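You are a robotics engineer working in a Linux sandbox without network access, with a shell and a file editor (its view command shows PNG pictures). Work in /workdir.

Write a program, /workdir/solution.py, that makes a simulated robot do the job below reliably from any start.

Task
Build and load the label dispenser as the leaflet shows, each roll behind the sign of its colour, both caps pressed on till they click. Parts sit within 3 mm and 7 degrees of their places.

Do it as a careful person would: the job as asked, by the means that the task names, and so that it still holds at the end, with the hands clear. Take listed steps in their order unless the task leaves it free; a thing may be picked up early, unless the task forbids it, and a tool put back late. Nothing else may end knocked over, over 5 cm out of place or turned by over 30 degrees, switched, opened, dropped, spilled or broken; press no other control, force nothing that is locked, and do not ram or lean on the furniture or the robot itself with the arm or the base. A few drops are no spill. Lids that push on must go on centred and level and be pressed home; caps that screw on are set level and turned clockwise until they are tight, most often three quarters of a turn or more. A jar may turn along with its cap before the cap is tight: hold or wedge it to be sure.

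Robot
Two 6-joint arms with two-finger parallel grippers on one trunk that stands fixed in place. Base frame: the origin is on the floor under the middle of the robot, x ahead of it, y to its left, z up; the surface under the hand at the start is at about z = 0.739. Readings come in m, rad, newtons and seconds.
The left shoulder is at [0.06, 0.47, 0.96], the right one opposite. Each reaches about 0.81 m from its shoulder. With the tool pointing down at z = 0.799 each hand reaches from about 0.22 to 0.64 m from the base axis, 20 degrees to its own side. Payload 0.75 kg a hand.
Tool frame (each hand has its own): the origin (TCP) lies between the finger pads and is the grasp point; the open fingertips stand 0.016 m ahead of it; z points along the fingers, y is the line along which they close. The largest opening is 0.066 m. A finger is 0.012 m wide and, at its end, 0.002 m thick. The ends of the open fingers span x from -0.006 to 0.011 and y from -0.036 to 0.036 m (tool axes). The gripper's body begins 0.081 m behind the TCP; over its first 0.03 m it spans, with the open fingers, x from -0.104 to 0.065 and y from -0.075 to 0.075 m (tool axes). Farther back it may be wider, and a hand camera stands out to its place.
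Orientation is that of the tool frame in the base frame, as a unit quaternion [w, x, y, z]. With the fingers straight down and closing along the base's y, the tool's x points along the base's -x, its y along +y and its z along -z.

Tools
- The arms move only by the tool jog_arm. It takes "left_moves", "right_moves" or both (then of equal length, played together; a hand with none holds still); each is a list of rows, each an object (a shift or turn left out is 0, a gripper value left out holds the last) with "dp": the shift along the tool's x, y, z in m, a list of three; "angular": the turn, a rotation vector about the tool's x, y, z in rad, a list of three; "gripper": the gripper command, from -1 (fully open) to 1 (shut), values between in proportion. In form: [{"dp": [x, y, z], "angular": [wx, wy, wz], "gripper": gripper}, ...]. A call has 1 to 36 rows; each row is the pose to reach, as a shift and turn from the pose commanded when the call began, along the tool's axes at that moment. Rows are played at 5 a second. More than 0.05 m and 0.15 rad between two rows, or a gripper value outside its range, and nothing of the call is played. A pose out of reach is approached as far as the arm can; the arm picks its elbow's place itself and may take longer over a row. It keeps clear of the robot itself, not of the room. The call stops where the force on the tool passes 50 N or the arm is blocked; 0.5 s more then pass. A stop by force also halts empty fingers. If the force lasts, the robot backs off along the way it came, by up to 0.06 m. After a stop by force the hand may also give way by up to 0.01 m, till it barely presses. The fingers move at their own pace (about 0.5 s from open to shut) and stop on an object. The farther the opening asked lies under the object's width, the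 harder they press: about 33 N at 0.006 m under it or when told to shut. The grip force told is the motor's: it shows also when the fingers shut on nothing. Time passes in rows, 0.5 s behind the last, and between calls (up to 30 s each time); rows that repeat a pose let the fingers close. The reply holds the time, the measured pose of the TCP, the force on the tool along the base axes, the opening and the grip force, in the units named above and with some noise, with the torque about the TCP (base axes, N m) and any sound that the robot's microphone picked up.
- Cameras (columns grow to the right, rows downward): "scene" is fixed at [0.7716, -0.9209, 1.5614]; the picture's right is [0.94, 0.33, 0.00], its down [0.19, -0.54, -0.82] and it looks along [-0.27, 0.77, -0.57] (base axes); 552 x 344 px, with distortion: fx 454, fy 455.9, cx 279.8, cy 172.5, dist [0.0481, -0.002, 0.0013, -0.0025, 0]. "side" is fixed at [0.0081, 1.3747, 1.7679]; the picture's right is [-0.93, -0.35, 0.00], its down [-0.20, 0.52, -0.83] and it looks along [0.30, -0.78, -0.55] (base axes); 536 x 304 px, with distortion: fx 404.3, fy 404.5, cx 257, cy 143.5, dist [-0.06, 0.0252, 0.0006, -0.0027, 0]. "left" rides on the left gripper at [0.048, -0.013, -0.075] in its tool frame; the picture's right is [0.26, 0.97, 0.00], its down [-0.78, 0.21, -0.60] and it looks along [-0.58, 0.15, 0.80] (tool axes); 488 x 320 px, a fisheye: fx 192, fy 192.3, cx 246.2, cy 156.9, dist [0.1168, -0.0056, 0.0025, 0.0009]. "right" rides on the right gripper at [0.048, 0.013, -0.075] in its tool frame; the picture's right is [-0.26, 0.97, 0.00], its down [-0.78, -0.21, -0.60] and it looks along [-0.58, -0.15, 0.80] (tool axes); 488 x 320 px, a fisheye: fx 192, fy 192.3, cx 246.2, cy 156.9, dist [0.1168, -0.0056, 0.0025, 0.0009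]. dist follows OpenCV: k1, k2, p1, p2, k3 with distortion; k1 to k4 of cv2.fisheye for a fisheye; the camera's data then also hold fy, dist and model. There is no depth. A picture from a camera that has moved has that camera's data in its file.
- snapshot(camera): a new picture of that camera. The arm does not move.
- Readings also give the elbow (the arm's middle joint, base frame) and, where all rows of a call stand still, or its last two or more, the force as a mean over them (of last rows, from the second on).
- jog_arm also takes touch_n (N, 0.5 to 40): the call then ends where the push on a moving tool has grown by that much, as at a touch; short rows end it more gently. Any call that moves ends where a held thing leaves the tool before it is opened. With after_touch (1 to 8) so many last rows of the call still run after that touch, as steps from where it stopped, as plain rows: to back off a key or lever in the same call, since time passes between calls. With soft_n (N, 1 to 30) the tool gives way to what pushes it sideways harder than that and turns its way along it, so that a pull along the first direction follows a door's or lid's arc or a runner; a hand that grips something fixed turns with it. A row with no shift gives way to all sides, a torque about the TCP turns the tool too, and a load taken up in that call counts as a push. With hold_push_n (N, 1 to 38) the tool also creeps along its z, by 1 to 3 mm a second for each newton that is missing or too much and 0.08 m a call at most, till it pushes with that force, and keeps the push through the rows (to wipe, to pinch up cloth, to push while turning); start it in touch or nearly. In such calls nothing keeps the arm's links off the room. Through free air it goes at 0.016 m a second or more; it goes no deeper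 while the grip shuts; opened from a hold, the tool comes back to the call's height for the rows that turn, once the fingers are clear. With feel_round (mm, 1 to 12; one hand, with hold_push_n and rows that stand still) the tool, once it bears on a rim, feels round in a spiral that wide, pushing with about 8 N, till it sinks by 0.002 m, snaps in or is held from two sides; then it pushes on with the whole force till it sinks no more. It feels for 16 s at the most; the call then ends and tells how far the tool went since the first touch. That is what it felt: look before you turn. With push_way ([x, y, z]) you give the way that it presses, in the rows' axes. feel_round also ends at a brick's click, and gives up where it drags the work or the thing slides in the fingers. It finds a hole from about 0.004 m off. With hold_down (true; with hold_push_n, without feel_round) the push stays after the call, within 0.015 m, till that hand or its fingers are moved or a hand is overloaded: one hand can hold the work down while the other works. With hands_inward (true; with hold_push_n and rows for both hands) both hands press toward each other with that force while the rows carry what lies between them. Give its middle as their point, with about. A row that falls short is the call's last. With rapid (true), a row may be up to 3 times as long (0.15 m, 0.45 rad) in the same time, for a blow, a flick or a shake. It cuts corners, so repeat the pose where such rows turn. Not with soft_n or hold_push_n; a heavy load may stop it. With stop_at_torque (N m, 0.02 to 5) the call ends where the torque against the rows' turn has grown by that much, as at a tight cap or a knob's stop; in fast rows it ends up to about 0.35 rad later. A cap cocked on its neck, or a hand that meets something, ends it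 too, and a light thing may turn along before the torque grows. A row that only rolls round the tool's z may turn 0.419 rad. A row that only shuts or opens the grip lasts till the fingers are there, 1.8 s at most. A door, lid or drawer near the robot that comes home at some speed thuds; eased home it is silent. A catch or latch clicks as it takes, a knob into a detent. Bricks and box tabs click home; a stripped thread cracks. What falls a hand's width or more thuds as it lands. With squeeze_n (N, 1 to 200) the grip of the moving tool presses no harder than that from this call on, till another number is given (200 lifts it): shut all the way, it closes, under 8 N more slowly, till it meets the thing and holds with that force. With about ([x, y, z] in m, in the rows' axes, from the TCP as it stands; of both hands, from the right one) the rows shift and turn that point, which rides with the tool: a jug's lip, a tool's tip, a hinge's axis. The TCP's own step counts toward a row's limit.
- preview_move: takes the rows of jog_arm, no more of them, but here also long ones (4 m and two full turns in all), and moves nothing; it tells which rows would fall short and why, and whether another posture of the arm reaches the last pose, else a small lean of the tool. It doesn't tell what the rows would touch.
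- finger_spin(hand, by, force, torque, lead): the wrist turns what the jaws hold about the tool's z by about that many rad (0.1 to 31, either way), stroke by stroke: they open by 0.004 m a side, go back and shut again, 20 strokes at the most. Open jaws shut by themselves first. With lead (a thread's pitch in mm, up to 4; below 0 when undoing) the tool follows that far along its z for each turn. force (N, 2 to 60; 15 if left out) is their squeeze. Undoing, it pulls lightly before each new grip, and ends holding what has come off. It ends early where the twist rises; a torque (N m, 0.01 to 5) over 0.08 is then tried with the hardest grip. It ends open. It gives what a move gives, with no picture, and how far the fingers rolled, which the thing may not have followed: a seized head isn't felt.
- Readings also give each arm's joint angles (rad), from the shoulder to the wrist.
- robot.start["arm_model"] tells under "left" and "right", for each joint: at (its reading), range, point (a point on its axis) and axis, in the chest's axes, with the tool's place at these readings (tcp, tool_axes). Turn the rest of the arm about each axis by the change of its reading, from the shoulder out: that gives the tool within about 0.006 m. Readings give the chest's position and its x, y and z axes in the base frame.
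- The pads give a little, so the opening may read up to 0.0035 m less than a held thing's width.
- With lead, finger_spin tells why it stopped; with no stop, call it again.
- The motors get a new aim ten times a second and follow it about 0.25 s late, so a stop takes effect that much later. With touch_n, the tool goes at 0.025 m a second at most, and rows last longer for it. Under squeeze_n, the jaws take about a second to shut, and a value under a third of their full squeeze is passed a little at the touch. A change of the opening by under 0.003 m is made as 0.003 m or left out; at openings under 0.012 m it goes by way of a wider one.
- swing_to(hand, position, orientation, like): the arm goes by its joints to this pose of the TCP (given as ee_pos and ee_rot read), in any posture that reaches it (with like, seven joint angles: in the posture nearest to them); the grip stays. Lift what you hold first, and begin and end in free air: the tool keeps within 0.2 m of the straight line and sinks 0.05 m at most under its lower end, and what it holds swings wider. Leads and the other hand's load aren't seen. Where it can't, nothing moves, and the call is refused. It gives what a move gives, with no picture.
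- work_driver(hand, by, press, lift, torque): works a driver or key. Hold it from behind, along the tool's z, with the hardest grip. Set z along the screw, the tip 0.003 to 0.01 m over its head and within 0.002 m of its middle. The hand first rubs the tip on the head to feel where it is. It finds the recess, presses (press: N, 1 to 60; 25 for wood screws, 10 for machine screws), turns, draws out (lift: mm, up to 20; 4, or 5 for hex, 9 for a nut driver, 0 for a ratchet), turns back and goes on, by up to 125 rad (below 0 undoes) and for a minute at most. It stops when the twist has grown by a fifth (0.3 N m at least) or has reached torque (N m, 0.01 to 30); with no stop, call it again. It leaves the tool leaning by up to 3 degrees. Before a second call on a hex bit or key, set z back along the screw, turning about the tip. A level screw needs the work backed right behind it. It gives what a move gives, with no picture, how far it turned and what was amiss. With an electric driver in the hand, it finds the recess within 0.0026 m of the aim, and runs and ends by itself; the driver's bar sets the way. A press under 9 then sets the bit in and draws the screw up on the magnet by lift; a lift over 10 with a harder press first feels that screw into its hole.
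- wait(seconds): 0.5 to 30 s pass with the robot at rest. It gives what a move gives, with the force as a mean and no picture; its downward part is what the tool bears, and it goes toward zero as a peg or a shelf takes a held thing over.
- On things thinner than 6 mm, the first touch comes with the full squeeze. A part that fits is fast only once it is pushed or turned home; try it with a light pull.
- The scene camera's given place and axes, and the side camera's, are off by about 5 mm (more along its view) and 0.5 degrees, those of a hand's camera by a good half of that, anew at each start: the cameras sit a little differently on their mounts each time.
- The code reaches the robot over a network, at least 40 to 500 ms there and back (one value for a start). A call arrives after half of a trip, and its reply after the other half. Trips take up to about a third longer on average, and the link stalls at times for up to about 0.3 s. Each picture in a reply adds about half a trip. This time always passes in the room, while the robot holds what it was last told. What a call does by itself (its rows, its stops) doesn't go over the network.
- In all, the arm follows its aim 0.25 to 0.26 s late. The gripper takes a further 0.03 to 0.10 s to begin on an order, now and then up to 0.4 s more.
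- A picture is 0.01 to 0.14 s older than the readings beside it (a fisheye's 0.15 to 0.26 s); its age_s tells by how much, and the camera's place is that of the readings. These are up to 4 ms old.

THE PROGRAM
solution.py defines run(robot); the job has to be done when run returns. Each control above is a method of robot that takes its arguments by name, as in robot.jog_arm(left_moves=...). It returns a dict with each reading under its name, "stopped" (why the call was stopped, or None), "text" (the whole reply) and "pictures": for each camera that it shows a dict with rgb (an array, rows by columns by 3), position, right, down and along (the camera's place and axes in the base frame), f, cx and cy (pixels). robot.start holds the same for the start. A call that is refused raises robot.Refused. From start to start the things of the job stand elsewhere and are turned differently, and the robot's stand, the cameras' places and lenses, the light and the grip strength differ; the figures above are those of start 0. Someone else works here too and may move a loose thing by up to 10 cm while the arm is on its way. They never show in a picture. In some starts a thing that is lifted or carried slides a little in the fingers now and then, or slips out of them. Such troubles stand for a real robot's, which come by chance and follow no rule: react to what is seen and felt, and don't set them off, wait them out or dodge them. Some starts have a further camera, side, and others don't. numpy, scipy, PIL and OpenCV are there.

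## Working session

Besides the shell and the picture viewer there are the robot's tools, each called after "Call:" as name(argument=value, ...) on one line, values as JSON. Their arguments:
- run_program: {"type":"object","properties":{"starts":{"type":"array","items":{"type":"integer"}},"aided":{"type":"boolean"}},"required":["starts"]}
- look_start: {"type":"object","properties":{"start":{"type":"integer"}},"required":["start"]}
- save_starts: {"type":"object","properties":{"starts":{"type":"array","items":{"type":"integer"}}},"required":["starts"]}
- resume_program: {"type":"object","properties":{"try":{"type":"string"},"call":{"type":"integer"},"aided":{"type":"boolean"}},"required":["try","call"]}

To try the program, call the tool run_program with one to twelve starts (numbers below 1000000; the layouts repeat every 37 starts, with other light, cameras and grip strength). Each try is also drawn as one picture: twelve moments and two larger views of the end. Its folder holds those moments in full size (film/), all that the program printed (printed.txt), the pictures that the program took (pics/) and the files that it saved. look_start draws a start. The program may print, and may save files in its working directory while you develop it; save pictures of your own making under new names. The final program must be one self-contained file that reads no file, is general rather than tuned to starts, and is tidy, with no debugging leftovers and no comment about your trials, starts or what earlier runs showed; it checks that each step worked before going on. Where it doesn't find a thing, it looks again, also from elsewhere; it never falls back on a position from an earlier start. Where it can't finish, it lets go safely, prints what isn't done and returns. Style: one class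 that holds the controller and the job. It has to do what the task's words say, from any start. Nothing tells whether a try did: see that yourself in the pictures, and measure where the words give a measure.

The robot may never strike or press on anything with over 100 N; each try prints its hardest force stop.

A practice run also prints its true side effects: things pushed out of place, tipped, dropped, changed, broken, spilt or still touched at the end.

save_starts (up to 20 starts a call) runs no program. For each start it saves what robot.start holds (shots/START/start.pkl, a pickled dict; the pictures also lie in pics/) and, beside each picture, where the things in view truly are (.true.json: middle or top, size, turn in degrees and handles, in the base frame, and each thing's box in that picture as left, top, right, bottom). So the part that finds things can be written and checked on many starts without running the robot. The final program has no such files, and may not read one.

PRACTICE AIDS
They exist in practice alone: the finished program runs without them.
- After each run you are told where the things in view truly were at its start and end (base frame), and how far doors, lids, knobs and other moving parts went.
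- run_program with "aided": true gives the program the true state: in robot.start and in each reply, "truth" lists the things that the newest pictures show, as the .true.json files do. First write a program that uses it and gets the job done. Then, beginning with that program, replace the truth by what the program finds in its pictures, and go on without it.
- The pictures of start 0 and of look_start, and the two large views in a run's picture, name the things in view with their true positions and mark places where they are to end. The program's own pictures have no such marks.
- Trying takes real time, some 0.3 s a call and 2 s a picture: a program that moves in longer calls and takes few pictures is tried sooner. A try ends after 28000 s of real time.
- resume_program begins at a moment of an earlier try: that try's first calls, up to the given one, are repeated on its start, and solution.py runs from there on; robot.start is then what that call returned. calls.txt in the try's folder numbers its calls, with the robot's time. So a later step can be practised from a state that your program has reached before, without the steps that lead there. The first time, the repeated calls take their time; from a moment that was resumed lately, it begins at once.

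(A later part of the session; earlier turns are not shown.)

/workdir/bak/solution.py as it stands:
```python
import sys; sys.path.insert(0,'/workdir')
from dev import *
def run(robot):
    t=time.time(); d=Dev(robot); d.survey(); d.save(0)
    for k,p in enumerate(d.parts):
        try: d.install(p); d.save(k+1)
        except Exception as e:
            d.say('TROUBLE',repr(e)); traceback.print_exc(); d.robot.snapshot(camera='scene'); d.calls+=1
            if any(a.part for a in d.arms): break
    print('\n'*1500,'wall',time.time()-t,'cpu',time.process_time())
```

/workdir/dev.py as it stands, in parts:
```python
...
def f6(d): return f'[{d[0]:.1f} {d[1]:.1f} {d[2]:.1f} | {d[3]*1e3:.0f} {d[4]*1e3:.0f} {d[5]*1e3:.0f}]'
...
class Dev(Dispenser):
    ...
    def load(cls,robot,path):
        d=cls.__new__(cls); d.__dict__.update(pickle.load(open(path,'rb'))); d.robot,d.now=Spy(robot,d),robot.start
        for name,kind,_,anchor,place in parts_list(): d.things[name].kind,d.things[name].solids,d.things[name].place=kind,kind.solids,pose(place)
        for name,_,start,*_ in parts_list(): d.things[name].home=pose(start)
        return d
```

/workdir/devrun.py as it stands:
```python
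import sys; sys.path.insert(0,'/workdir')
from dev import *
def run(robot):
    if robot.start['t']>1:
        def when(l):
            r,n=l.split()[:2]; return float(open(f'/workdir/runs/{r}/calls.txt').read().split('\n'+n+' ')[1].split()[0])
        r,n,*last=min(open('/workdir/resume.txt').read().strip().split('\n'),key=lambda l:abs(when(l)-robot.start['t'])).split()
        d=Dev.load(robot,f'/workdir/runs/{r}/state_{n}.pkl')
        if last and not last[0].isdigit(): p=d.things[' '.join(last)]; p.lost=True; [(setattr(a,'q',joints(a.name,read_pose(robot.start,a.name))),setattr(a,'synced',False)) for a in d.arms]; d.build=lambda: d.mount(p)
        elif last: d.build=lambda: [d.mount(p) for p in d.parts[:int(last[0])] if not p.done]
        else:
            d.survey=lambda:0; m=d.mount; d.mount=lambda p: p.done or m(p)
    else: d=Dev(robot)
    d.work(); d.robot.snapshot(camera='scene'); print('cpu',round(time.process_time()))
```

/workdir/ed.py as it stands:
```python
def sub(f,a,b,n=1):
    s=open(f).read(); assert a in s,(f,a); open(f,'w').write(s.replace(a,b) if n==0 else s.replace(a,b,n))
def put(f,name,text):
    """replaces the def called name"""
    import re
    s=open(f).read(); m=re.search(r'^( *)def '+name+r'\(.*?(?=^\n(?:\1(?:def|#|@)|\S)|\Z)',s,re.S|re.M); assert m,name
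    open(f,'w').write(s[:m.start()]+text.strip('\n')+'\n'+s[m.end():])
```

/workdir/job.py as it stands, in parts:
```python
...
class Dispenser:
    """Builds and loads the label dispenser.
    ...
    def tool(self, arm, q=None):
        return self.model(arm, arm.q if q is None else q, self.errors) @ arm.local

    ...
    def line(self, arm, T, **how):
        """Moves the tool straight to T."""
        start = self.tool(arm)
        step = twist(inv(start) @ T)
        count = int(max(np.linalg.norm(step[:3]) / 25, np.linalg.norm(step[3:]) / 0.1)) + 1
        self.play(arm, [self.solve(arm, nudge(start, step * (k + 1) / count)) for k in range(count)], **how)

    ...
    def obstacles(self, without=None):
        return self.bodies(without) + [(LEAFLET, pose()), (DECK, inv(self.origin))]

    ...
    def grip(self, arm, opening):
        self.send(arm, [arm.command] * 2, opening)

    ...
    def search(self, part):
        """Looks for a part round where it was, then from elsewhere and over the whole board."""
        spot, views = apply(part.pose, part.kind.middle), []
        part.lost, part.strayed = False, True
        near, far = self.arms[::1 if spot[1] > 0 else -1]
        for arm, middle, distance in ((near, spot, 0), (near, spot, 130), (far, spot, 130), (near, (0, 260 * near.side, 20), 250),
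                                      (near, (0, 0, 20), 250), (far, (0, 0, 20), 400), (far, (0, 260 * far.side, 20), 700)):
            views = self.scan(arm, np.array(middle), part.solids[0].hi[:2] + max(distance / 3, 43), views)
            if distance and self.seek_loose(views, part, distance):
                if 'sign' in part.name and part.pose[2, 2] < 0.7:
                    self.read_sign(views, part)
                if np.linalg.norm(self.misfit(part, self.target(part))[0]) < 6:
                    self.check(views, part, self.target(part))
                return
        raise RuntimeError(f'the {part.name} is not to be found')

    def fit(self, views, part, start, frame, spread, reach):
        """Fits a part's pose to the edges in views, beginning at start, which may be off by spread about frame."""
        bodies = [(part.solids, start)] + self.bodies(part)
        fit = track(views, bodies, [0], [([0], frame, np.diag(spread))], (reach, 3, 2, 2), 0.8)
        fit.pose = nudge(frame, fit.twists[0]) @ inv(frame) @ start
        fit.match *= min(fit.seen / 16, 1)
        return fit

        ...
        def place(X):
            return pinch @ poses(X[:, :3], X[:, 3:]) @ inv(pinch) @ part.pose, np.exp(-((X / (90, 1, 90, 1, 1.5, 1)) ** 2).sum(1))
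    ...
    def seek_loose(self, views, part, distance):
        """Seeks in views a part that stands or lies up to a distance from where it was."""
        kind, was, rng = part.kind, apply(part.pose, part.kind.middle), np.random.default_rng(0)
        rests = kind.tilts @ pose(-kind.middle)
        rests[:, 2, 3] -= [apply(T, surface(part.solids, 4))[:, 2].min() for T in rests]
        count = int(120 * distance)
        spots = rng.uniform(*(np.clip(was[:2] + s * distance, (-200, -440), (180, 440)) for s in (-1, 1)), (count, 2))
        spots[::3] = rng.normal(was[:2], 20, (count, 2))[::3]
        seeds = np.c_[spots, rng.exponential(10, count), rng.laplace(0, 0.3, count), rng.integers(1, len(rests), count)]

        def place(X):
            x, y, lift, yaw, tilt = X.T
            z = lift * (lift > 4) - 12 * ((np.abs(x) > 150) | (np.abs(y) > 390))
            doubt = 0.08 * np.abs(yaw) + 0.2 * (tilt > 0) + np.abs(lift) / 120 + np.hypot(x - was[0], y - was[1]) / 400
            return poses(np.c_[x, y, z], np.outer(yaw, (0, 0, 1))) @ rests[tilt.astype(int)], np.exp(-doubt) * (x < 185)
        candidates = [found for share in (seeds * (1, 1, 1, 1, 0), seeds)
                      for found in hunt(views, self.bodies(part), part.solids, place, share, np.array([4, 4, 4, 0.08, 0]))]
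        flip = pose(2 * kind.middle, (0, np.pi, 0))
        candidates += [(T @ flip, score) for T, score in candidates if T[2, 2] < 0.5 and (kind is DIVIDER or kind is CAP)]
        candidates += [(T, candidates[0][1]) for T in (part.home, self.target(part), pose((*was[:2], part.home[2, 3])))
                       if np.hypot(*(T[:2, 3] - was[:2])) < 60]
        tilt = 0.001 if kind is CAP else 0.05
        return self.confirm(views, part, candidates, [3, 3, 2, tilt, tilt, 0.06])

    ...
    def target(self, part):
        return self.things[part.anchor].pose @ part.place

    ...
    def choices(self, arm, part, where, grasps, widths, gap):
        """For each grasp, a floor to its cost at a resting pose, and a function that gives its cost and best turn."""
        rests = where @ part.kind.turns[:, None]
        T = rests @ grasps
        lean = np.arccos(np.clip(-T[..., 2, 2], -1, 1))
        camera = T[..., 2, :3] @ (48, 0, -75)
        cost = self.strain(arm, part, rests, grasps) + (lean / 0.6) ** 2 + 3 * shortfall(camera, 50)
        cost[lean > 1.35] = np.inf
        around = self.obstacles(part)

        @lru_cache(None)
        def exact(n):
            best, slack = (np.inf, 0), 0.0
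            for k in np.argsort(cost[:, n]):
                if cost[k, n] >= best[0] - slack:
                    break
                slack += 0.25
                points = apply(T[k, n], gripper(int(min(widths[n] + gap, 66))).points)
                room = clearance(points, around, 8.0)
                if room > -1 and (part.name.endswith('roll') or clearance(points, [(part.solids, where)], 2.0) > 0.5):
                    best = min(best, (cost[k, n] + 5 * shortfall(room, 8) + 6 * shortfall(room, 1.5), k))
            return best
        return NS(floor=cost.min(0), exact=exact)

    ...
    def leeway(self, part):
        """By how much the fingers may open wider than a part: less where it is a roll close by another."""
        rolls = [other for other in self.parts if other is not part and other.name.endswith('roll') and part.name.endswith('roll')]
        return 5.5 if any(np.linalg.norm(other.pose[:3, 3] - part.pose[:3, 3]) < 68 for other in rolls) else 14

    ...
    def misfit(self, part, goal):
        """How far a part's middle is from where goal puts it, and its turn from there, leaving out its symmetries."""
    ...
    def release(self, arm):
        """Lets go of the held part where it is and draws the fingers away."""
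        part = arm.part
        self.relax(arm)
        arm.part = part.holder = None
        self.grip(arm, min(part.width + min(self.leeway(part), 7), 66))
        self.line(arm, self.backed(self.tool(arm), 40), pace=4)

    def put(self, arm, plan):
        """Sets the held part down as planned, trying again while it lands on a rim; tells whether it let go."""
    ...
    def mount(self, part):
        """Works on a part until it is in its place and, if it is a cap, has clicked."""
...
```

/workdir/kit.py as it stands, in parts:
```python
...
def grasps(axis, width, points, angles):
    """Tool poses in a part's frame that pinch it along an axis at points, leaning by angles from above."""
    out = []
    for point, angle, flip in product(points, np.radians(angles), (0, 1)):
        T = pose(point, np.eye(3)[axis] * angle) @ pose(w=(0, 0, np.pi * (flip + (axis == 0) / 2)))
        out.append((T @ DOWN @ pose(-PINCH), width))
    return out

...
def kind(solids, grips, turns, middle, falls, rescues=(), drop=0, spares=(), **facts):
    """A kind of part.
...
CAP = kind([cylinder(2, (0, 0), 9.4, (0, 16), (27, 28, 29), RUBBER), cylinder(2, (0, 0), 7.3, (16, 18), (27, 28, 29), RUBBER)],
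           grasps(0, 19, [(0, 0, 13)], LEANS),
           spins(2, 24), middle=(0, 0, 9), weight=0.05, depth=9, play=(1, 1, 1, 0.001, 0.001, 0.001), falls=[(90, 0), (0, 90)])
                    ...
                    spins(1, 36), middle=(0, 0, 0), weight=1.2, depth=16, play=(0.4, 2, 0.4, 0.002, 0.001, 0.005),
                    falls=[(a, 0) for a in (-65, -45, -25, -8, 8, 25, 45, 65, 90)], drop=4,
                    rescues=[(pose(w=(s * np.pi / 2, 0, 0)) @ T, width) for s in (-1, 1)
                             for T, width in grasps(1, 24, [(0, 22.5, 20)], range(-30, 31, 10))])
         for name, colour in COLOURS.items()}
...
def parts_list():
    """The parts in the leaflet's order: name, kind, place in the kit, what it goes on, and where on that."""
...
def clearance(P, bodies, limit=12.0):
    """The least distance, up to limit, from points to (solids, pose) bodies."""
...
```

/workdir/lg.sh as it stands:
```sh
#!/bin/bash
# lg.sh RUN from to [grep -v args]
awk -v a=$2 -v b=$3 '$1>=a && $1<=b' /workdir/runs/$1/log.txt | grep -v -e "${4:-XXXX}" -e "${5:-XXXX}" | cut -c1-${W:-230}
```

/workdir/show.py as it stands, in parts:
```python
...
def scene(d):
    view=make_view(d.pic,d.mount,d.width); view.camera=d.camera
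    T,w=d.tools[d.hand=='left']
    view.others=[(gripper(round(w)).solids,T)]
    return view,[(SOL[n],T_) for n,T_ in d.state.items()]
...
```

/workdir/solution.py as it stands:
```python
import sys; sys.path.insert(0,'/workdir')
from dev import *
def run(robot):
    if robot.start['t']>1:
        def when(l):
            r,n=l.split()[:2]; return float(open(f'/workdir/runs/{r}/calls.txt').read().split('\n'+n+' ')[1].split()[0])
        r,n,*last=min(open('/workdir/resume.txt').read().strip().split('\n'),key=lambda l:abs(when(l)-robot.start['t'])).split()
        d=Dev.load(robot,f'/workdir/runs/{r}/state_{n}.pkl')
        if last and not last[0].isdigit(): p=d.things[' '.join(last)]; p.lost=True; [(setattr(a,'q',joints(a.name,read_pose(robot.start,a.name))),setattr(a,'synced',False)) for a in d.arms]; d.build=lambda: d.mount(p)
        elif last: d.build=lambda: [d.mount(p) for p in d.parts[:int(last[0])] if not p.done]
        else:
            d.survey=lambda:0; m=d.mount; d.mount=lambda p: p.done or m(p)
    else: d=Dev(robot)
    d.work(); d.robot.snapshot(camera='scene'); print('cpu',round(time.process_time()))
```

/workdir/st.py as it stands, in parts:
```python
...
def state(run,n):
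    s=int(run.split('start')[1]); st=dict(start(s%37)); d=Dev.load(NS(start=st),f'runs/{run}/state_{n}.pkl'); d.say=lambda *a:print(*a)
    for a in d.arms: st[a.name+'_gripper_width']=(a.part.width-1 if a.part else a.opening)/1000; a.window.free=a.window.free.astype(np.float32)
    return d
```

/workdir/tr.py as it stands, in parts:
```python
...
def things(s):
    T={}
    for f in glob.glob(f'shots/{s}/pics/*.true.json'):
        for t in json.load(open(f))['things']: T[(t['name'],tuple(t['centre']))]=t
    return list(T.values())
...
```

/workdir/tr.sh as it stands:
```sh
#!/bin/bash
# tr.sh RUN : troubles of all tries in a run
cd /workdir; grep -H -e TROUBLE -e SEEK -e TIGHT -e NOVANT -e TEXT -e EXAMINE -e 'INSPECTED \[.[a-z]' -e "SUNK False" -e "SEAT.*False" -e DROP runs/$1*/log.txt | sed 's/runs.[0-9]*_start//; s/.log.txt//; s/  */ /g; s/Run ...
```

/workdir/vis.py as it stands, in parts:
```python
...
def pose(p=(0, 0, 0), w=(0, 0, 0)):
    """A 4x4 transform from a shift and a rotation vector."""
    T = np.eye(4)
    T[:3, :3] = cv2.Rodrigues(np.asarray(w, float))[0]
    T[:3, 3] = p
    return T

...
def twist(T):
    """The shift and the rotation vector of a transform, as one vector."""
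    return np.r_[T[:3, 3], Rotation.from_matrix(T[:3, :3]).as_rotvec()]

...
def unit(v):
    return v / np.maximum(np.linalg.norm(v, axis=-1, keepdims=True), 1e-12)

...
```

Call:
resume_program(try="033_start2004", call=437, aided=true)

```text
start 2004: the program ran to its end; ended at 2245 s after 163 calls; force stops 0; side effects: none; picture: runs/035_start2004/film.png
truly, at the start (base frame, m): divider plate middle [0.609, 0.342, 0.789], turned -90.0 degrees; divider plate middle [0.608, 0.297, 0.789], turned -90.0 degrees; divider plate middle [0.608, 0.252, 0.789], turned -90.0 degrees; divider plate middle [0.608, 0.207, 0.789], turned -90.0 degrees; roller middle [0.435, 0.275, 0.778], turned -90.0 degrees; roller middle [0.491, 0.275, 0.778], turned -90.0 degrees; sticker roll middle [0.615, -0.251, 0.796], turned -90.0 degrees; lane sign middle [0.509, -0.325, 0.779], turned -90.0 degrees; sticker roll middle [0.614, -0.336, 0.796], turned -90.0 degrees; lane sign middle [0.51, -0.175, 0.779], turned -90.0 degrees; sticker roll middle [0.615, -0.166, 0.796], turned -90.0 degrees; lane sign middle [0.51, -0.25, 0.779], turned -90.0 degrees; guide bar middle [0.426, 0.015, 0.776], turned -90.0 degrees; push cap middle [0.43, -0.185, 0.771], turned -90.0 degrees; push cap middle [0.43, -0.255, 0.771], turned -90.0 degrees; dispenser kit board middle [0.531, 0.015, 0.764], turned -90.0 degrees
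truly, at the end (base frame, m): divider plate middle [0.595, 0.104, 0.795], turned -90.0 degrees; divider plate middle [0.595, 0.044, 0.795], turned -90.0 degrees; divider plate middle [0.595, -0.016, 0.795], turned 90.0 degrees; divider plate middle [0.594, -0.076, 0.795], turned 90.0 degrees; roller middle [0.622, 0.014, 0.813], turned -90.0 degrees; roller middle [0.568, 0.015, 0.813], turned -90.0 degrees; sticker roll middle [0.607, -0.222, 0.803], turned -92.0 degrees; lane sign middle [0.509, -0.325, 0.779], turned -90.0 degrees; sticker roll middle [0.595, 0.014, 0.843], turned -90.0 degrees; lane sign middle [0.51, -0.175, 0.779], turned -90.0 degrees; sticker roll middle [0.616, -0.159, 0.804], turned -92.0 degrees; lane sign middle [0.51, -0.25, 0.779], turned -90.0 degrees; guide bar middle [0.507, 0.014, 0.796], turned -90.0 degrees; push cap middle [0.507, 0.112, 0.811], turned 13.0 degrees; push cap middle [0.507, -0.084, 0.811], turned 64.0 degrees
Given up: the red roll is not to be found.
Not done: red roll, green roll, red sign, yellow sign, green sign.
cpu 220
```

```bash
cd /workdir && ./lg.sh 034_start2004 418 450 look vantage | cut -c1-170 | head -24; W=170 ./tr.sh 035 | head -3; grep -n "^def hunt" -A42 vis.py
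```

```text
418 plan red roll 0.3s cost 8.9 right at [ 0.  0. 31.] dir [9.9 0. ] cam 82 HANDOVER [-30.5   0.    5.4]
424     sight red roll True 134 0.88 [-0.1 -0.2 0.1 | 0 0 -2] 134 0.94 [0.1 -0.1 1.0 | 2 -0 -2] at [84.9 -265.2 34.6 | 0 0 -2]
424 TEXT DISTURBED ['green roll'] 136 0.29 [-1.1 -4.8 -0.2 | 0 -0 7]
430   SEEK green roll loose True [132, 133] [10.6, 10.1, 8.2] mid [  83.7 -210.6   35.9]  -3 1 -33]
430 plan red roll 0.3s cost 25.6 right at [-10.6   0.   29.1] dir [28.5 -0. ] cam 41 HANDOVER [-31.   0.   0.]
433     sight red roll True 124 0.74 [1.8 0.5 0.2 | -0 0 -6] 124 0.82 [-0.0 0.3 1.7 | -2 0 0] at [86.7 -264.7 34.8 | 0 0 -8]
434     settle [-0.2 -0.5 -0.5 | 1 3 -4]
435     sight red roll True 141 0.63 [0.8 -0.0 -0.0 | 0 0 -0] 143 0.70 [-3.3 -0.3 0.3 | -1 -0 9] at [87.6 -264.7 34.8 | 0 0 -8]
439     settle [1.4 -1.6 2.9 | 2 -2 -10] [1.6 -1.9 1.7 | 3 -6 -5] [1.2 -2.0 0.7 | 0 2 -4] [1.4 -2.5 0.1 | 1 -1 -8]
442     sight red roll True 122 0.42 [-0.5 0.4 -1.0 | -2 -0 3] 118 0.90 [3.1 0.3 -2.8 | 6 0 -4] at [81.3 -261.7 87.1 | -10 8 -1]
442   TOOK red roll w 45.7 slip [4.4 -0.1 -0.9 | 8 -4 -1]
442 plan red roll 0.2s cost 8.0 right at [-6.3 -0.3 28.2] dir [28.3 -0.1] cam 41 HANDOVER [-30.5   0.   -5.4]
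445     sight red roll True 135 0.89 [-0.0 0.0 -0.4 | -1 0 1] 135 0.89 [-0.0 -0.0 -0.5 | -4 0 1] at [-248.1 -8.5 185.4 | -189 2073 -2086]
448     sight red roll True 140 0.94 [-0.3 0.0 -1.1 | 9 -0 1] 140 0.94 [-0.4 0.1 -1.2 | 10 -4 2] at [-248.0 -7.3 185.4 | -187 2063 -2094]
449     settle [-0.3 -1.2 0.4 | -1 -5 -9]
450     sight red roll True 159 0.90 [-0.1 0.2 -0.5 | 0 -0 -1] 159 0.90 [-0.1 0.2 -0.5 | -0 -1 -0] at [-248.1 -6.8 185.2 | -188 2063 -2095]
2004:424 SEEK red roll loose False [131, 132] [11.1, 11.0, 10.9] mid [ 85. -265. 34.5] 0 0 0]
2004:429 SEEK red roll loose False [131, 132, 133] [13.5, 13.2, 13.1] mid [ 85. -265. 34.5] 0 0 0]
2004:434 SEEK red roll loose False [131, 132, 133, 134] [15.9, 15.8, 15.6] mid [ 85. -265. 34.5] 0 0 0]
443:def hunt(views, bodies, solids, place, seeds, steps):
444-    """The likeliest poses of solids that stand among bodies, best first, each with its score.
445-
446-    place(X) gives poses and their odds for rows of numbers; the search climbs from the rows seeds by steps."""
447-    rng = np.random.default_rng(0)
448-    points = np.concatenate([np.c_[P, np.full(len(P), k)] for k, P in enumerate(surface([s], 4) for s in solids)])
449-    points = rng.permutation(points)[:120]
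450-    maps = [clues(view, bodies, solids) for view in views]
451-
452-    def rate(X, points):
453-        (T, odds), score = place(X), 0
454-        for view, (gain, depth) in zip(views, maps):
455-            M = (inv(view.camera) @ T).astype(np.float32)
456-            Q = points[:, :3].astype(np.float32) @ M[:, :3, :3].swapaxes(1, 2) + M[:, None, :3, 3]
457-            uv = np.clip(project(view.pic, Q), 0, np.array(depth.shape[::-1]) - 1)
458-            u, v = np.moveaxis(np.round(uv).astype(int), -1, 0)
459-            shown = depth[v, u] > np.linalg.norm(Q, axis=2) - 5
460-            uv -= uv.mean(1, keepdims=True)
461-            size = np.abs(np.linalg.det(uv.swapaxes(1, 2) @ uv / len(points))) ** 0.25
462-            score += (gain[points[:, 3].astype(int), v, u] * shown).mean(1) * size
463-        return score * odds
464-    X = seeds[np.argsort(-rate(seeds, points[:30]))[:600]]
465-    for scale in np.geomspace(1.5, 0.2, 12):
466-        trials = X + rng.normal(size=(7, *X.shape)) * (rng.random((7, *X.shape)) < 0.7) * steps * scale
467-        trials[0] = X
468-        scores = rate(np.concatenate(trials), points).reshape(7, -1)
469-        order = np.argsort(-scores.max(0))[:max(2 * len(X) // 3, 60)]
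470-        X, scores = trials[scores.argmax(0), range(len(X))][order], scores.max(0)[order]
471-    found = []
472-    for k, x in enumerate(X):
473-        if all(np.abs((x - X[n]) / np.maximum(steps, 0.01)).max() > 1.5 for n in found):
474-            found.append(k)
475-    return list(zip(place(X[found])[0], scores[found]))[:5]
```

```bash
cd /workdir && grep -n "^def clues" -A26 vis.py; cat > t_tip.py <<'EOF'
import sys,time
from show import *
from dev import Dev,f6
import job
d=Dispenser.__new__(Dispenser); d.__dict__.update(pickle.load(open('runs/033_start2004/state_418.pkl','rb')))
for name,kind,*_ in parts_list(): d.things[name].kind,d.things[name].solids=kind,kind.solids
part=d.things['red roll']
for ns in ((131,132),(131,132,133)):
    views=[scene(load('035_start2004',n))[0] for n in ns]
    T=pose((77,-236,41),(0,0,-0.035))@pose(w=(-np.radians(44),0,0))
    f=d.fit(views,part,T,pose(T[:3,3]),[3,3,2,.05,.05,.06],9); print('true',f.seen,f.match,f6(f.twists[0]))
    def confirm(views,part,c,spread):
        for T,s in c:
            f=d.fit(views,part,T,pose(T[:3,3]),spread,9); print(f6(twist(T)),round(s,1),f.seen,round(f.match,2))
    d.confirm=confirm; t=time.time(); d.seek_loose(views,part,130); print(time.time()-t)
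EOF
OMP_NUM_THREADS=1 python3 t_tip.py
```

```text
420:def clues(view, bodies, solids):
421-    """How much better each solid's colours explain the pixels of a view than the bodies do, and the bodies' depth."""
422-    h, w = view.free.shape
423-    uv = np.stack(np.meshgrid(np.arange(0.5, w, 2), np.arange(0.5, h, 2)), -1)
424-    eye, d = view.camera[:3, 3], rays(view.pic, uv).reshape(-1, 3) @ view.camera[:3, :3].T
425-    depth, colour, _ = cast(bodies + view.others, eye, d)
426-    inside = (np.abs(eye + d * np.minimum(depth, 1e4)[:, None] + (10, 0, 0)) < (175, 430, 400)).all(1)
427-    cell = np.arange(len(d)).reshape(uv.shape[:2]).repeat(2, 0).repeat(2, 1)[:h, :w]
428-    depth, known, trusted, seen = depth[cell], features(colour)[cell], inside[cell] * view.free, features(view.rgb)
429-    if trusted.any():
430-        seen -= np.median((seen - known)[trusted > 0], 0)
431-        light = cv2.blur(np.clip(seen - known, -0.3, 0.3) * trusted[..., None], (91, 91))
432-        seen -= light / (cv2.blur(trusted, (91, 91))[..., None] + 0.05)
433-
434-    def misfit(wanted, darker, brighter):
435-        off = seen - wanted
436-        shade = (off[..., 0] - np.clip(off[..., 0], -darker, brighter)) / 0.3
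437-        hue = np.linalg.norm(off[..., 1:], axis=-1) / (0.4 + 0.3 * np.linalg.norm(wanted[..., 1:], axis=-1))
438-        return np.minimum(shade ** 2 + hue ** 2, 1).astype(np.float32)
439-    strange = cv2.erode(misfit(known, 0.2, 0), np.ones((2, 2), np.uint8))
440-    own = [np.minimum(misfit(features(s.colour), 0.3, 0.2), misfit(features(s.side), 0.55, 0.25)) for s in solids]
441-    return (np.where(trusted, strange, 0.05) - own) * view.free, depth
442-
443-def hunt(views, bodies, solids, place, seeds, steps):
444-    """The likeliest poses of solids that stand among bodies, best first, each with its score.
445-
446-    place(X) gives poses and their odds for rows of numbers; the search climbs from the rows seeds by steps."""
true 257 0.8957961920949952 [0.4 0.0 0.5 | 18 -68 81]
[82.1 -230.2 34.5 | 0 0 134] 11.1 299 0.15
[80.3 -240.1 34.5 | 0 0 49] 11.0 331 0.19
[80.2 -239.8 34.5 | 0 0 353] 10.9 264 0.17
[83.4 -240.6 34.5 | 0 0 176] 10.7 269 0.21
[78.9 -227.3 34.5 | 0 0 -56] 10.6 303 0.16
[78.3 -238.3 35.4 | -1134 -26 40] 9.1 280 0.42
[80.0 -238.2 35.4 | -1129 131 -206] 9.0 251 0.47
[82.1 -238.5 35.4 | -1057 497 -781] 8.9 263 0.31
[79.1 -237.3 37.4 | -140 7 -100] 8.9 340 0.24
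[80.6 -237.9 35.4 | -1101 328 -515] 8.8 258 0.38
[85.0 -265.0 34.5 | 0 0 0] 11.1 264 0.13
[85.0 -265.0 34.5 | 0 0 0] 11.1 264 0.13
1.5661766529083252
true 348 0.8291886321956267 [0.4 -0.0 0.3 | 12 -38 46]
[79.2 -230.7 34.5 | 0 0 -123] 13.5 404 0.18
[81.9 -230.7 34.5 | 0 0 108] 13.1 392 0.17
[80.1 -240.6 34.5 | 0 0 -122] 13.1 436 0.19
[78.3 -234.4 34.5 | 0 0 401] 12.9 330 0.2
[79.1 -234.9 37.4 | 140 -3 -50] 10.9 414 0.15
[80.3 -234.0 23.0 | 1565 158 158] 10.7 399 0.24
[84.0 -236.3 35.4 | -1016 614 -964] 10.6 398 0.35
[79.1 -237.1 28.8 | 1558 236 236] 10.3 415 0.25
[80.3 -238.1 35.4 | -1129 131 -206] 10.2 351 0.38
[85.0 -265.0 34.5 | 0 0 0] 13.5 393 0.13
[85.0 -265.0 34.5 | 0 0 0] 13.5 393 0.13
2.1880545616149902
```

```bash
cd /workdir && python3 - <<'EOF'
from ed import *
sub('job.py','''        flip = pose(2 * kind.middle, (0, np.pi, 0))
''','''        if part.name.endswith('roll'):
            spot = np.median([T[:2, 3] for T, _ in candidates], 0)
            ways = np.array([(*spot, 0, yaw, k) for yaw in np.radians(range(-80, 90, 20)) for k in range(len(rests))])
            candidates += [(T, candidates[0][1] * odds) for T, odds in zip(*place(ways))]
        flip = pose(2 * kind.middle, (0, np.pi, 0))
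''')
sub('job.py','''        tilt = 0.001 if kind is CAP else 0.05
        return self.confirm(views, part, candidates, [3, 3, 2, tilt, tilt, 0.06])''','''        turn = 0.001 if kind is CAP else 0.1 if part.name.endswith('roll') else 0.05
        return self.confirm(views, part, candidates, [3, 3, 2, turn, turn, 1.2 * turn])''')
sub('kit.py','(-65, -45, -25, -8, 8, 25, 45, 65, 90)','(-68, -50, -32, -14, 14, 32, 50, 68, 90)')
EOF
cat > t_tip.py <<'EOF'
import sys,time
from show import *
from dev import Dev,f6
for st,run,ns in (('033_start2004/state_418','035_start2004',(131,132)),('033_start2004/state_418','035_start2004',(131,132,133)),('033_start2004/state_418','033_start2025',(129,130))):
    d=Dispenser.__new__(Dispenser); d.__dict__.update(pickle.load(open(f'runs/{st}.pkl','rb')))
    for name,kind,*_ in parts_list(): d.things[name].kind,d.things[name].solids=kind,kind.solids
    for n,T in load(run,ns[0]).state.items(): d.things[n].pose=T
    part=d.things['red roll']; part.pose=part.home
    views=[scene(load(run,n))[0] for n in ns]; fit=d.fit; M=[]
    d.fit=lambda *a: (M.append(fit(*a)),M[-1])[1]
    t=time.time(); r=d.seek_loose(views,part,130); print(r,part.pose[:3,3],part.pose[:3,1]*100,round(time.time()-t,1),np.sort([m.match*100 for m in M])[::-1][:12].round())
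EOF
OMP_NUM_THREADS=1 python3 t_tip.py
```

```text
True [  77.4 -236.    41.5] [ -0.6  73.8 -67.5] 5.3 [88. 87. 87. 85. 83. 82. 72. 62. 61. 55. 47. 46.]
True [  77.4 -236.1   41.4] [  0.7  73.  -68.4] 7.0 [83. 82. 81. 80. 79. 78. 51. 48. 46. 44. 39. 36.]
True [  91.7 -307.3   37.5] [-53.4  84.5   2.3] 5.5 [58. 58. 58. 40. 40. 38. 37. 37. 36. 36. 36. 36.]
```

```bash
cd /workdir && python3 -c "
from ed import *
sub('job.py','turn, turn, 1.2 * turn]','turn, turn, max(turn, 0.06)]')" && python3 -c "import solution"
```

```text
(no output)
```

Call:
resume_program(try="033_start2004", call=437, aided=true)

```text
start 2004: the program ran to its end; ended at 1472 s after 70 calls; force stops 0; side effects: none; picture: runs/036_start2004/film.png
truly, at the start (base frame, m): divider plate middle [0.609, 0.342, 0.789], turned -90.0 degrees; divider plate middle [0.608, 0.297, 0.789], turned -90.0 degrees; divider plate middle [0.608, 0.252, 0.789], turned -90.0 degrees; divider plate middle [0.608, 0.207, 0.789], turned -90.0 degrees; roller middle [0.435, 0.275, 0.778], turned -90.0 degrees; roller middle [0.491, 0.275, 0.778], turned -90.0 degrees; sticker roll middle [0.615, -0.251, 0.796], turned -90.0 degrees; lane sign middle [0.509, -0.325, 0.779], turned -90.0 degrees; sticker roll middle [0.614, -0.336, 0.796], turned -90.0 degrees; lane sign middle [0.51, -0.175, 0.779], turned -90.0 degrees; sticker roll middle [0.615, -0.166, 0.796], turned -90.0 degrees; lane sign middle [0.51, -0.25, 0.779], turned -90.0 degrees; guide bar middle [0.426, 0.015, 0.776], turned -90.0 degrees; push cap middle [0.43, -0.185, 0.771], turned -90.0 degrees; push cap middle [0.43, -0.255, 0.771], turned -90.0 degrees; dispenser kit board middle [0.531, 0.015, 0.764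], turned -90.0 degrees
truly, at the end (base frame, m): divider plate middle [0.595, 0.104, 0.795], turned -90.0 degrees; divider plate middle [0.595, 0.044, 0.795], turned -90.0 degrees; divider plate middle [0.595, -0.016, 0.795], turned 90.0 degrees; divider plate middle [0.594, -0.076, 0.795], turned 90.0 degrees; roller middle [0.622, 0.014, 0.813], turned -90.0 degrees; roller middle [0.568, 0.015, 0.813], turned -90.0 degrees; sticker roll middle [0.595, 0.075, 0.843], turned -90.0 degrees; lane sign middle [0.509, -0.325, 0.779], turned -90.0 degrees; sticker roll middle [0.595, 0.014, 0.843], turned -90.0 degrees; lane sign middle [0.51, -0.175, 0.779], turned -90.0 degrees; sticker roll middle [0.616, -0.159, 0.804], turned -92.0 degrees; lane sign middle [0.51, -0.25, 0.779], turned -90.0 degrees; guide bar middle [0.507, 0.014, 0.796], turned -90.0 degrees; push cap middle [0.507, 0.112, 0.811], turned 13.0 degrees; push cap middle [0.507, -0.084, 0.811], turned 64.0 degrees
Not done: green roll, red sign, yellow sign, green sign.
cpu 37
```

```bash
cd /workdir && ./lg.sh 036_start2004 418 490 look vantage | grep -v sight | cut -c1-170 | head -24; python3 - <<'EOF'
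from ed import *
sub('devrun.py',"d.build=lambda: d.mount(p)\n","d.build=lambda: [d.mount(x) for x in d.parts[d.parts.index(p):][:2]]\n".replace("d.parts.index(p)","[x.name for x in d.parts].index(p.name)"))
EOF
cp devrun.py solution.py
```

```text
419 SYNC right True q [0.14 0.5  1.67 0.85 0.72 1.69] wrist [ 501. -409. 1035.] tcp [ 566. -301.  881.] other [584.   4. 962.]
424   SEEK red roll loose True [131, 132] [11.0, 11.0, 10.8] mid [  77.4 -236.    41.5]  -741 -208 76]
424 plan red roll 0.5s cost 9.6 right at [ -7.7 -20.  -21.1] dir [10.1 40.4] cam 50 HANDOVER [10.6  0.  29.1]
427 TEXT DISTURBED ['green roll'] 90 0.38 [-0.7 -2.6 -0.2 | 2 -0 70]
434   SEEK green roll loose True [134, 135] [12.6, 11.6, 10.8] mid [  85.4 -172.9   42.2]  -742 -193 33]
434 plan red roll 0.5s cost 9.6 right at [ -7.7 -20.  -21.1] dir [10.6 40.5] cam 49 HANDOVER [10.6  0.  29.1]
439     settle [0.4 1.9 0.9 | 2 -5 4] [0.5 0.4 0.5 | 0 -4 -2]
441     settle [-0.0 -0.8 -0.2 | 6 2 -3]
444   TOOK red roll w 21.2 slip [0.9 -0.5 -2.0 | -11 0 4]
444 plan red roll 0.3s cost 6.9 right at [ -6.7 -20.7 -22.9] dir [10.6 40.6] cam 50 HANDOVER [10.6  0.  29.1]
447 SYNC left True q [ 0.15 -0.37  2.21 -0.05  1.3   0.1 ] wrist [ 292.  434. 1187.] tcp [297. 442. 988.] other [380. -26. 938.]
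454     settle [0.5 -2.1 3.3 | -3 -8 -7] [-0.4 -2.2 1.0 | -6 3 -2] [1.4 -0.5 1.7 | -2 -4 3] [0.1 -0.7 0.7 | -6 -1 -1]
458     settle [-1.4 0.8 -0.3 | 10 -1 -2] [-1.3 0.1 -0.4 | -1 6 4] [1.2 -0.1 0.9 | -4 -3 3]
463   TOOK red roll w 45.4 slip [1.9 -0.2 0.8 | 0 -5 -0]
463 plan red roll 0.0s cost 3.6 left at [12.4 -0.2 29.9] dir [ 28.2 -22.3] cam 77
472     settle [-0.3 0.3 -0.3 | 1 2 0]
476   LOWER 15:(0.1 -0.2 14.2 F3) 11:(0.5 -0.6 11.3 F4) 8:(-0.0 -0.2 7.8 F3) 4:(-0.4 -0.5 3.2 F3)  2 2 -2]
478   SUNK True [-0.1 -0.5 3.7 | 4 0 -2]
481   RELEASE red roll -0.5 0.1 -0.8 -0.6
483   SEAT red roll True 217 0.83 [0.5 0.2 0.4 | -0 0 2] 217 0.77 [0.3 -0.4 1.1 | -27 -2 -4]
```

Call:
resume_program(try="033_start2004", call=437, aided=true)

```text
start 2004: the program ran to its end; ended at 3824 s after 431 calls; force stops 0; side effects: none; picture: runs/037_start2004/film.png
truly, at the start (base frame, m): divider plate middle [0.609, 0.342, 0.789], turned -90.0 degrees; divider plate middle [0.608, 0.297, 0.789], turned -90.0 degrees; divider plate middle [0.608, 0.252, 0.789], turned -90.0 degrees; divider plate middle [0.608, 0.207, 0.789], turned -90.0 degrees; roller middle [0.435, 0.275, 0.778], turned -90.0 degrees; roller middle [0.491, 0.275, 0.778], turned -90.0 degrees; sticker roll middle [0.615, -0.251, 0.796], turned -90.0 degrees; lane sign middle [0.509, -0.325, 0.779], turned -90.0 degrees; sticker roll middle [0.614, -0.336, 0.796], turned -90.0 degrees; lane sign middle [0.51, -0.175, 0.779], turned -90.0 degrees; sticker roll middle [0.615, -0.166, 0.796], turned -90.0 degrees; lane sign middle [0.51, -0.25, 0.779], turned -90.0 degrees; guide bar middle [0.426, 0.015, 0.776], turned -90.0 degrees; push cap middle [0.43, -0.185, 0.771], turned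 -90.0 degrees; push cap middle [0.43, -0.255, 0.771], turned -90.0 degrees; dispenser kit board middle [0.531, 0.015, 0.764], turned -90.0 degrees
truly, at the end (base frame, m): divider plate middle [0.595, 0.104, 0.795], turned -90.0 degrees; divider plate middle [0.595, 0.044, 0.795], turned -90.0 degrees; divider plate middle [0.595, -0.014, 0.795], turned 90.0 degrees; divider plate middle [0.595, -0.077, 0.795], turned 90.0 degrees; roller middle [0.622, 0.014, 0.813], turned -90.0 degrees; roller middle [0.568, 0.014, 0.813], turned -90.0 degrees; sticker roll middle [0.595, 0.073, 0.843], turned -90.0 degrees; lane sign middle [0.509, -0.325, 0.779], turned -90.0 degrees; sticker roll middle [0.595, 0.015, 0.843], turned -90.0 degrees; lane sign middle [0.51, -0.175, 0.779], turned -90.0 degrees; sticker roll middle [0.596, -0.048, 0.844], turned -144.0 degrees; lane sign middle [0.51, -0.25, 0.779], turned -90.0 degrees; guide bar middle [0.507, 0.014, 0.796], turned -90.0 degrees; push cap middle [0.507, 0.112, 0.811], turned 13.0 degrees; push cap middle [0.507, -0.084, 0.811], turned 64.0 degrees
Given up: the green roll is not to be found.
Not done: green roll, red sign, yellow sign, green sign.
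cpu 844
```

```bash
cd /workdir && ./lg.sh 037_start2004 483 600 look vantage | cut -c1-190 | head -40
```

```text
486     sight green roll True 238 0.83 [-0.4 0.5 2.6 | -35 -0 4] 239 0.83 [-0.4 0.4 2.7 | -36 -0 5] at [84.4 -170.8 43.9 | -780 -163 30]
487     settle [-0.9 -0.7 -0.4 | 1 2 -1]
488     sight green roll True 240 0.85 [0.3 0.3 -0.0 | -6 -0 6] 240 0.85 [0.3 0.3 -0.1 | -6 -2 7] at [84.7 -170.6 43.8 | -786 -161 35]
489     settle [0.4 -0.8 0.0 | -3 1 0]
492     sight green roll True 215 0.58 [0.6 -0.1 -0.0 | -0 -1 0] 215 0.86 [0.4 -0.3 -0.2 | 5 -20 -2] at [82.8 -171.8 94.8 | -801 -154 25]
492   TOOK green roll w 22.0 slip [1.0 -0.8 -0.3 | 16 -1 11]
492 plan green roll 0.0s cost 6.6 right at [ 15.6 -21.   16.6] dir [25.4 24. ] cam 57
496     sight green roll True 417 0.82 [-0.0 -0.2 0.8 | -0 -1 -0] 417 0.85 [-0.1 -0.3 0.7 | -0 -5 0] at [63.8 -59.4 123.5 | -7 -174 9]
499     sight green roll True 403 0.81 [0.0 -0.1 -0.1 | 1 -1 -1] 403 0.81 [0.0 -0.1 -0.2 | 2 -5 -1] at [63.8 -60.0 107.2 | -5 -178 6]
500     settle [-0.7 0.2 0.3 | -6 -3 2]
504   LOWER 14:(1.0 0.1 15.6 F4) 11:(-0.8 0.3 11.4 F3) 7:(0.7 0.2 8.2 F4) 4:(1.7 -0.1 5.1 F4)  4 -4 -4]
506     sight green roll True 378 0.78 [0.0 -0.1 0.1 | 1 -1 -1] 378 0.79 [0.0 -0.1 -0.1 | 3 -5 -2] at [65.6 -60.3 86.6 | -1 -177 -1]
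506   SUNK True [1.9 -0.2 4.9 | -1 -0 -3]
509   RELEASE green roll -0.2 -0.3 -0.3 -0.9
511   SEAT green roll False 327 0.14 [-1.2 1.9 -0.8 | -0 -0 -0] 325 0.20 [-2.4 0.7 -0.5 | 14 0 19]
516   SEEK green roll loose False [162, 163] [13.9, 13.1, 12.8] mid [ 62.3 -58.3  80.8]  -0 -0 2]
521   SEEK green roll loose False [162, 163, 164] [14.4, 14.1, 14.1] mid [ 62.3 -58.3  80.8]  -0 -0 2]
526   SEEK green roll loose False [162, 163, 164, 165] [14.6, 14.1, 14.0] mid [ 62.3 -58.3  80.8]  -0 -0 2]
530   SEEK green roll loose False [162, 163, 164, 165, 166] [10.1, 9.6, 9.5] mid [ 62.3 -58.3  80.8]  -0 -0 2]
534   SEEK green roll loose False [162, 163, 164, 165, 166, 167] [9.8, 9.5, 8.9] mid [ 62.3 -58.3  80.8]  -0 -0 2]
536   SEEK green roll loose False [162, 163, 164, 165, 166, 167, 168] [9.1, 8.6, 8.3] mid [ 62.3 -58.3  80.8]  -0 -0 2]
543   SEEK green roll loose False [169, 170] [13.8, 12.9, 12.7] mid [ 62.3 -58.3  80.8]  -0 -0 2]
548   SEEK green roll loose False [169, 170, 171] [14.6, 14.4, 13.8] mid [ 62.3 -58.3  80.8]  -0 -0 2]
553   SEEK green roll loose False [169, 170, 171, 172] [14.6, 14.4, 14.0] mid [ 62.3 -58.3  80.8]  -0 -0 2]
557   SEEK green roll loose False [169, 170, 171, 172, 173] [10.0, 9.7, 8.7] mid [ 62.3 -58.3  80.8]  -0 -0 2]
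561   SEEK green roll loose False [169, 170, 171, 172, 173, 174] [9.7, 9.7, 9.0] mid [ 62.3 -58.3  80.8]  -0 -0 2]
563   SEEK green roll loose False [169, 170, 171, 172, 173, 174, 175] [9.0, 8.5, 8.0] mid [ 62.3 -58.3  80.8]  -0 -0 2]
570   SEEK green roll loose False [176, 177] [14.0, 13.5, 12.9] mid [ 62.3 -58.3  80.8]  -0 -0 2]
575   SEEK green roll loose False [176, 177, 178] [14.5, 14.1, 14.1] mid [ 62.3 -58.3  80.8]  -0 -0 2]
580   SEEK green roll loose False [176, 177, 178, 179] [14.5, 14.2, 13.9] mid [ 62.3 -58.3  80.8]  -0 -0 2]
584   SEEK green roll loose False [176, 177, 178, 179, 180] [9.6, 9.4, 8.8] mid [ 62.3 -58.3  80.8]  -0 -0 2]
588   SEEK green roll loose False [176, 177, 178, 179, 180, 181] [9.7, 9.1, 8.8] mid [ 62.3 -58.3  80.8]  -0 -0 2]
590   SEEK green roll loose True [176, 177, 178, 179, 180, 181, 182] [9.0, 8.6, 8.4] mid [ 64.5 -62.2  83.3]  -897 173 -804]
590   SEAT green roll False 707 0.19 [-0.5 -1.2 -0.6 | 0 0 -1] 696 0.21 [-1.7 -1.6 -0.8 | 26 -2 -36]
597   SEEK green roll loose True [183, 184] [13.5, 13.1, 12.4] mid [ 63.7 -62.2  82.4]  -973 135 -667]
597   SEAT green roll False 371 0.17 [-0.2 -1.8 0.6 | 0 0 2] 359 0.21 [-2.1 -4.8 2.5 | 7 2 -34]
```

```bash
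cd /workdir && python3 - <<'EOF'
from ed import *
sub('job.py',"if room > -1 and (part.name.endswith('roll') or clearance(points, [(part.solids, where)], 2.0) > 0.5):","if room > -1 and (by_core or clearance(points, [(part.solids, where)], 2.0) > 0.5):")
sub('job.py',"""        around = self.obstacles(part)

        @lru_cache""","""        around, by_core = self.obstacles(part), where is part.pose and part.name.endswith('roll')

        @lru_cache""")
sub('kit.py',"grasps(1, 24, [(0, 22.5, 20)]","grasps(1, 23, [(0, 23, 20)]")
sub('job.py',"""                if np.linalg.norm(self.misfit(part, self.target(part))[0]) < 6:
""","""                if (np.linalg.norm(self.misfit(part, self.target(part)), axis=1) < (6, 0.2)).all():
""")
sub('job.py',"""            spot = np.median([T[:2, 3] for T, _ in candidates], 0)
            ways = np.array([(*spot, 0, yaw, k)""","""            spot = np.median([T[:3, 3] for T, _ in candidates], 0) - (0, 0, 36)
            ways = np.array([(*spot, yaw, k)""")
EOF
python3 -c "import solution"
```

```text
(no output)
```

Call:
resume_program(try="033_start2004", call=437, aided=true)

```text
start 2004: the program ran to its end; ended at 1572 s after 85 calls; force stops 0; side effects: none; picture: runs/038_start2004/film.png
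truly, at the start (base frame, m): divider plate middle [0.609, 0.342, 0.789], turned -90.0 degrees; divider plate middle [0.608, 0.297, 0.789], turned -90.0 degrees; divider plate middle [0.608, 0.252, 0.789], turned -90.0 degrees; divider plate middle [0.608, 0.207, 0.789], turned -90.0 degrees; roller middle [0.435, 0.275, 0.778], turned -90.0 degrees; roller middle [0.491, 0.275, 0.778], turned -90.0 degrees; sticker roll middle [0.615, -0.251, 0.796], turned -90.0 degrees; lane sign middle [0.509, -0.325, 0.779], turned -90.0 degrees; sticker roll middle [0.614, -0.336, 0.796], turned -90.0 degrees; lane sign middle [0.51, -0.175, 0.779], turned -90.0 degrees; sticker roll middle [0.615, -0.166, 0.796], turned -90.0 degrees; lane sign middle [0.51, -0.25, 0.779], turned -90.0 degrees; guide bar middle [0.426, 0.015, 0.776], turned -90.0 degrees; push cap middle [0.43, -0.185, 0.771], turned -90.0 degrees; push cap middle [0.43, -0.255, 0.771], turned -90.0 degrees; dispenser kit board middle [0.531, 0.015, 0.764], turned -90.0 degrees
truly, at the end (base frame, m): divider plate middle [0.595, 0.104, 0.795], turned -90.0 degrees; divider plate middle [0.595, 0.044, 0.795], turned -90.0 degrees; divider plate middle [0.595, -0.016, 0.795], turned 90.0 degrees; divider plate middle [0.594, -0.076, 0.795], turned 90.0 degrees; roller middle [0.622, 0.014, 0.813], turned -90.0 degrees; roller middle [0.568, 0.015, 0.813], turned -90.0 degrees; sticker roll middle [0.595, 0.073, 0.843], turned -90.0 degrees; lane sign middle [0.509, -0.325, 0.779], turned -90.0 degrees; sticker roll middle [0.595, 0.014, 0.843], turned -90.0 degrees; lane sign middle [0.51, -0.175, 0.779], turned -90.0 degrees; sticker roll middle [0.618, -0.136, 0.799], turned -100.0 degrees; lane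 sign middle [0.51, -0.25, 0.779], turned -90.0 degrees; guide bar middle [0.507, 0.014, 0.796], turned -90.0 degrees; push cap middle [0.507, 0.112, 0.811], turned 13.0 degrees; push cap middle [0.507, -0.084, 0.811], turned 64.0 degrees
Given up: no hand can bring the green roll to its place.
Not done: green roll, red sign, yellow sign, green sign.
cpu 77
```

```bash
cd /workdir && ./lg.sh 038_start2004 478 600 look vantage | cut -c1-190 | head -30; n=$(grep "SEEK green" runs/038_start2004/log.txt | tail -1 | sed 's/.*True \[\([0-9]*\), \([0-9]*\).*/\1 \2/'); S=1.3 python3 show.py 038_start2004 $n
```

```text
483   SEEK green roll loose True [151, 152] [4.6, 4.0, 3.9] mid [  87.7 -150.5   37.4]  -1320 -340 213]
483 plan green roll 0.5s cost inf
483 TROUBLE RuntimeError('no hand can bring the green roll to its place') 
488   SEEK green roll loose True [153, 154] [13.4, 12.5, 10.5] mid [  88.4 -150.9   37.5]  -1338 47 -118]
488 plan green roll 0.5s cost inf
488 TROUBLE RuntimeError('no hand can bring the green roll to its place') 
492   SEEK green roll loose True [155, 156] [13.2, 12.8, 12.6] mid [  88.2 -150.6   37.5]  -1304 345 -328]
492 plan green roll 0.5s cost inf
492 TROUBLE RuntimeError('no hand can bring the green roll to its place') 
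496   SEEK green roll loose True [157, 158] [13.0, 12.2, 10.4] mid [  88.3 -150.9   37.6]  -1343 -121 2]
496 plan green roll 0.5s cost inf
496 TROUBLE RuntimeError('no hand can bring the green roll to its place') 
500   SEEK green roll loose True [159, 160] [12.6, 10.0, 9.9] mid [  88.3 -150.8   37.6]  -1333 137 -210]
500 plan green roll 0.5s cost inf
500 TROUBLE RuntimeError('no hand can bring the green roll to its place') 
```

View /workdir/v/a.png

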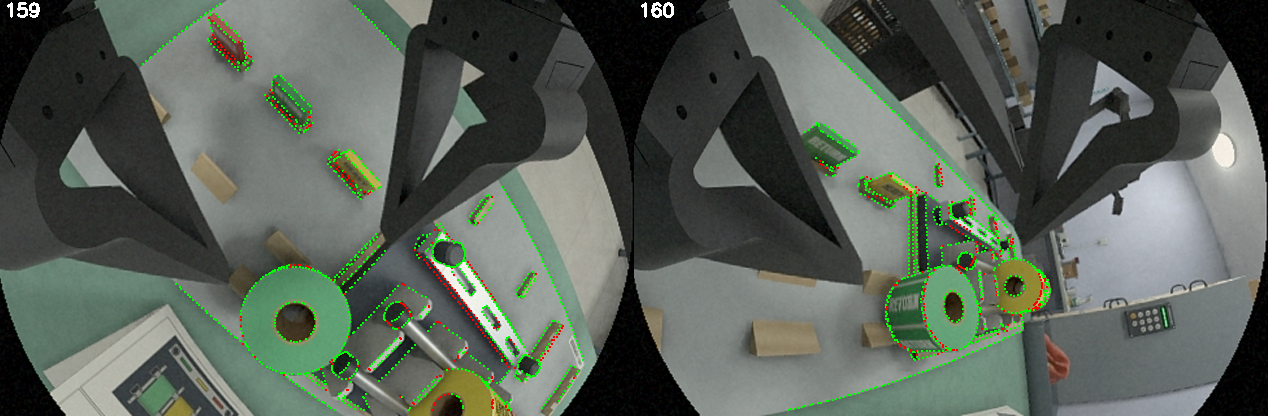

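```bash
cd /workdir && python3 - <<'EOF'
from ed import *
sub('job.py',"if room > -1 and (by_core or clearance","if room > -1 and (part.name.endswith('roll') or clearance")
sub('job.py',"around, by_core = self.obstacles(part), where is part.pose and part.name.endswith('roll')","around = self.obstacles(part)")
put('job.py','backed','''
    def in_core(self, T, part):
        """Whether a tool at the grasp pose T has a finger in the core of a roll."""
        return part.name.endswith('roll') and abs(T[:3, 1] @ part.pose[:3, 1]) < 0.5

    def backed(self, T, distance, part):
        """A grasp pose drawn back: upward between the fingers, or along them from a held part or a roll's core."""
        way = -T[:3, 2] if part.holder or self.in_core(T, part) else unit(np.array([0, 0, 1]) - T[2, 1] * T[:3, 1])
        return pose(way * distance) @ T
''')
sub('job.py','''        self.grip(arm, min(part.width + min(self.leeway(part), 7), 66))
        self.line(arm, self.backed(self.tool(arm), 40), pace=4)''','''        self.grip(arm, part.width + (14 if self.in_core(self.tool(arm), part) else min(self.leeway(part), 7)))
        self.line(arm, self.backed(self.tool(arm), 40, part), pace=4)''')
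EOF
grep -n "backed(" job.py | cut -c1-140; ls runs/038_start2004/state_*; sed -n '1,3p;500,503p' runs/038_start2004/calls.txt
```

```text
559:    def backed(self, T, distance, part):
586:        self.travel(arm, self.backed(part.pose @ grasp, 50, part), min(width + 30, 66))
590:        self.line(arm, self.backed(part.pose @ grasp, 22, part), opening=opening, pace=15)
591:        self.settle(arm, self.backed(part.pose @ grasp, 22, part), 1.5)
709:        self.line(arm, self.backed(self.tool(arm), 40, part), pace=4)
788:                self.line(arm, self.backed(self.tool(arm), 45, part), pace=8, learn=False)
runs/038_start2004/state_424.pkl
runs/038_start2004/state_434.pkl
runs/038_start2004/state_443.pkl
runs/038_start2004/state_457.pkl
runs/038_start2004/state_476.pkl
runs/038_start2004/state_483.pkl
runs/038_start2004/state_488.pkl
runs/038_start2004/state_492.pkl
runs/038_start2004/state_496.pkl
runs/038_start2004/state_500.pkl
1 2.8 s swing_to
2 7.7 s jog_arm
3 9.0 s swing_to
500 1461.8 s jog_arm
501 1467.5 s jog_arm
502 1467.9 s snapshot
503 1484.0 s jog_arm
```

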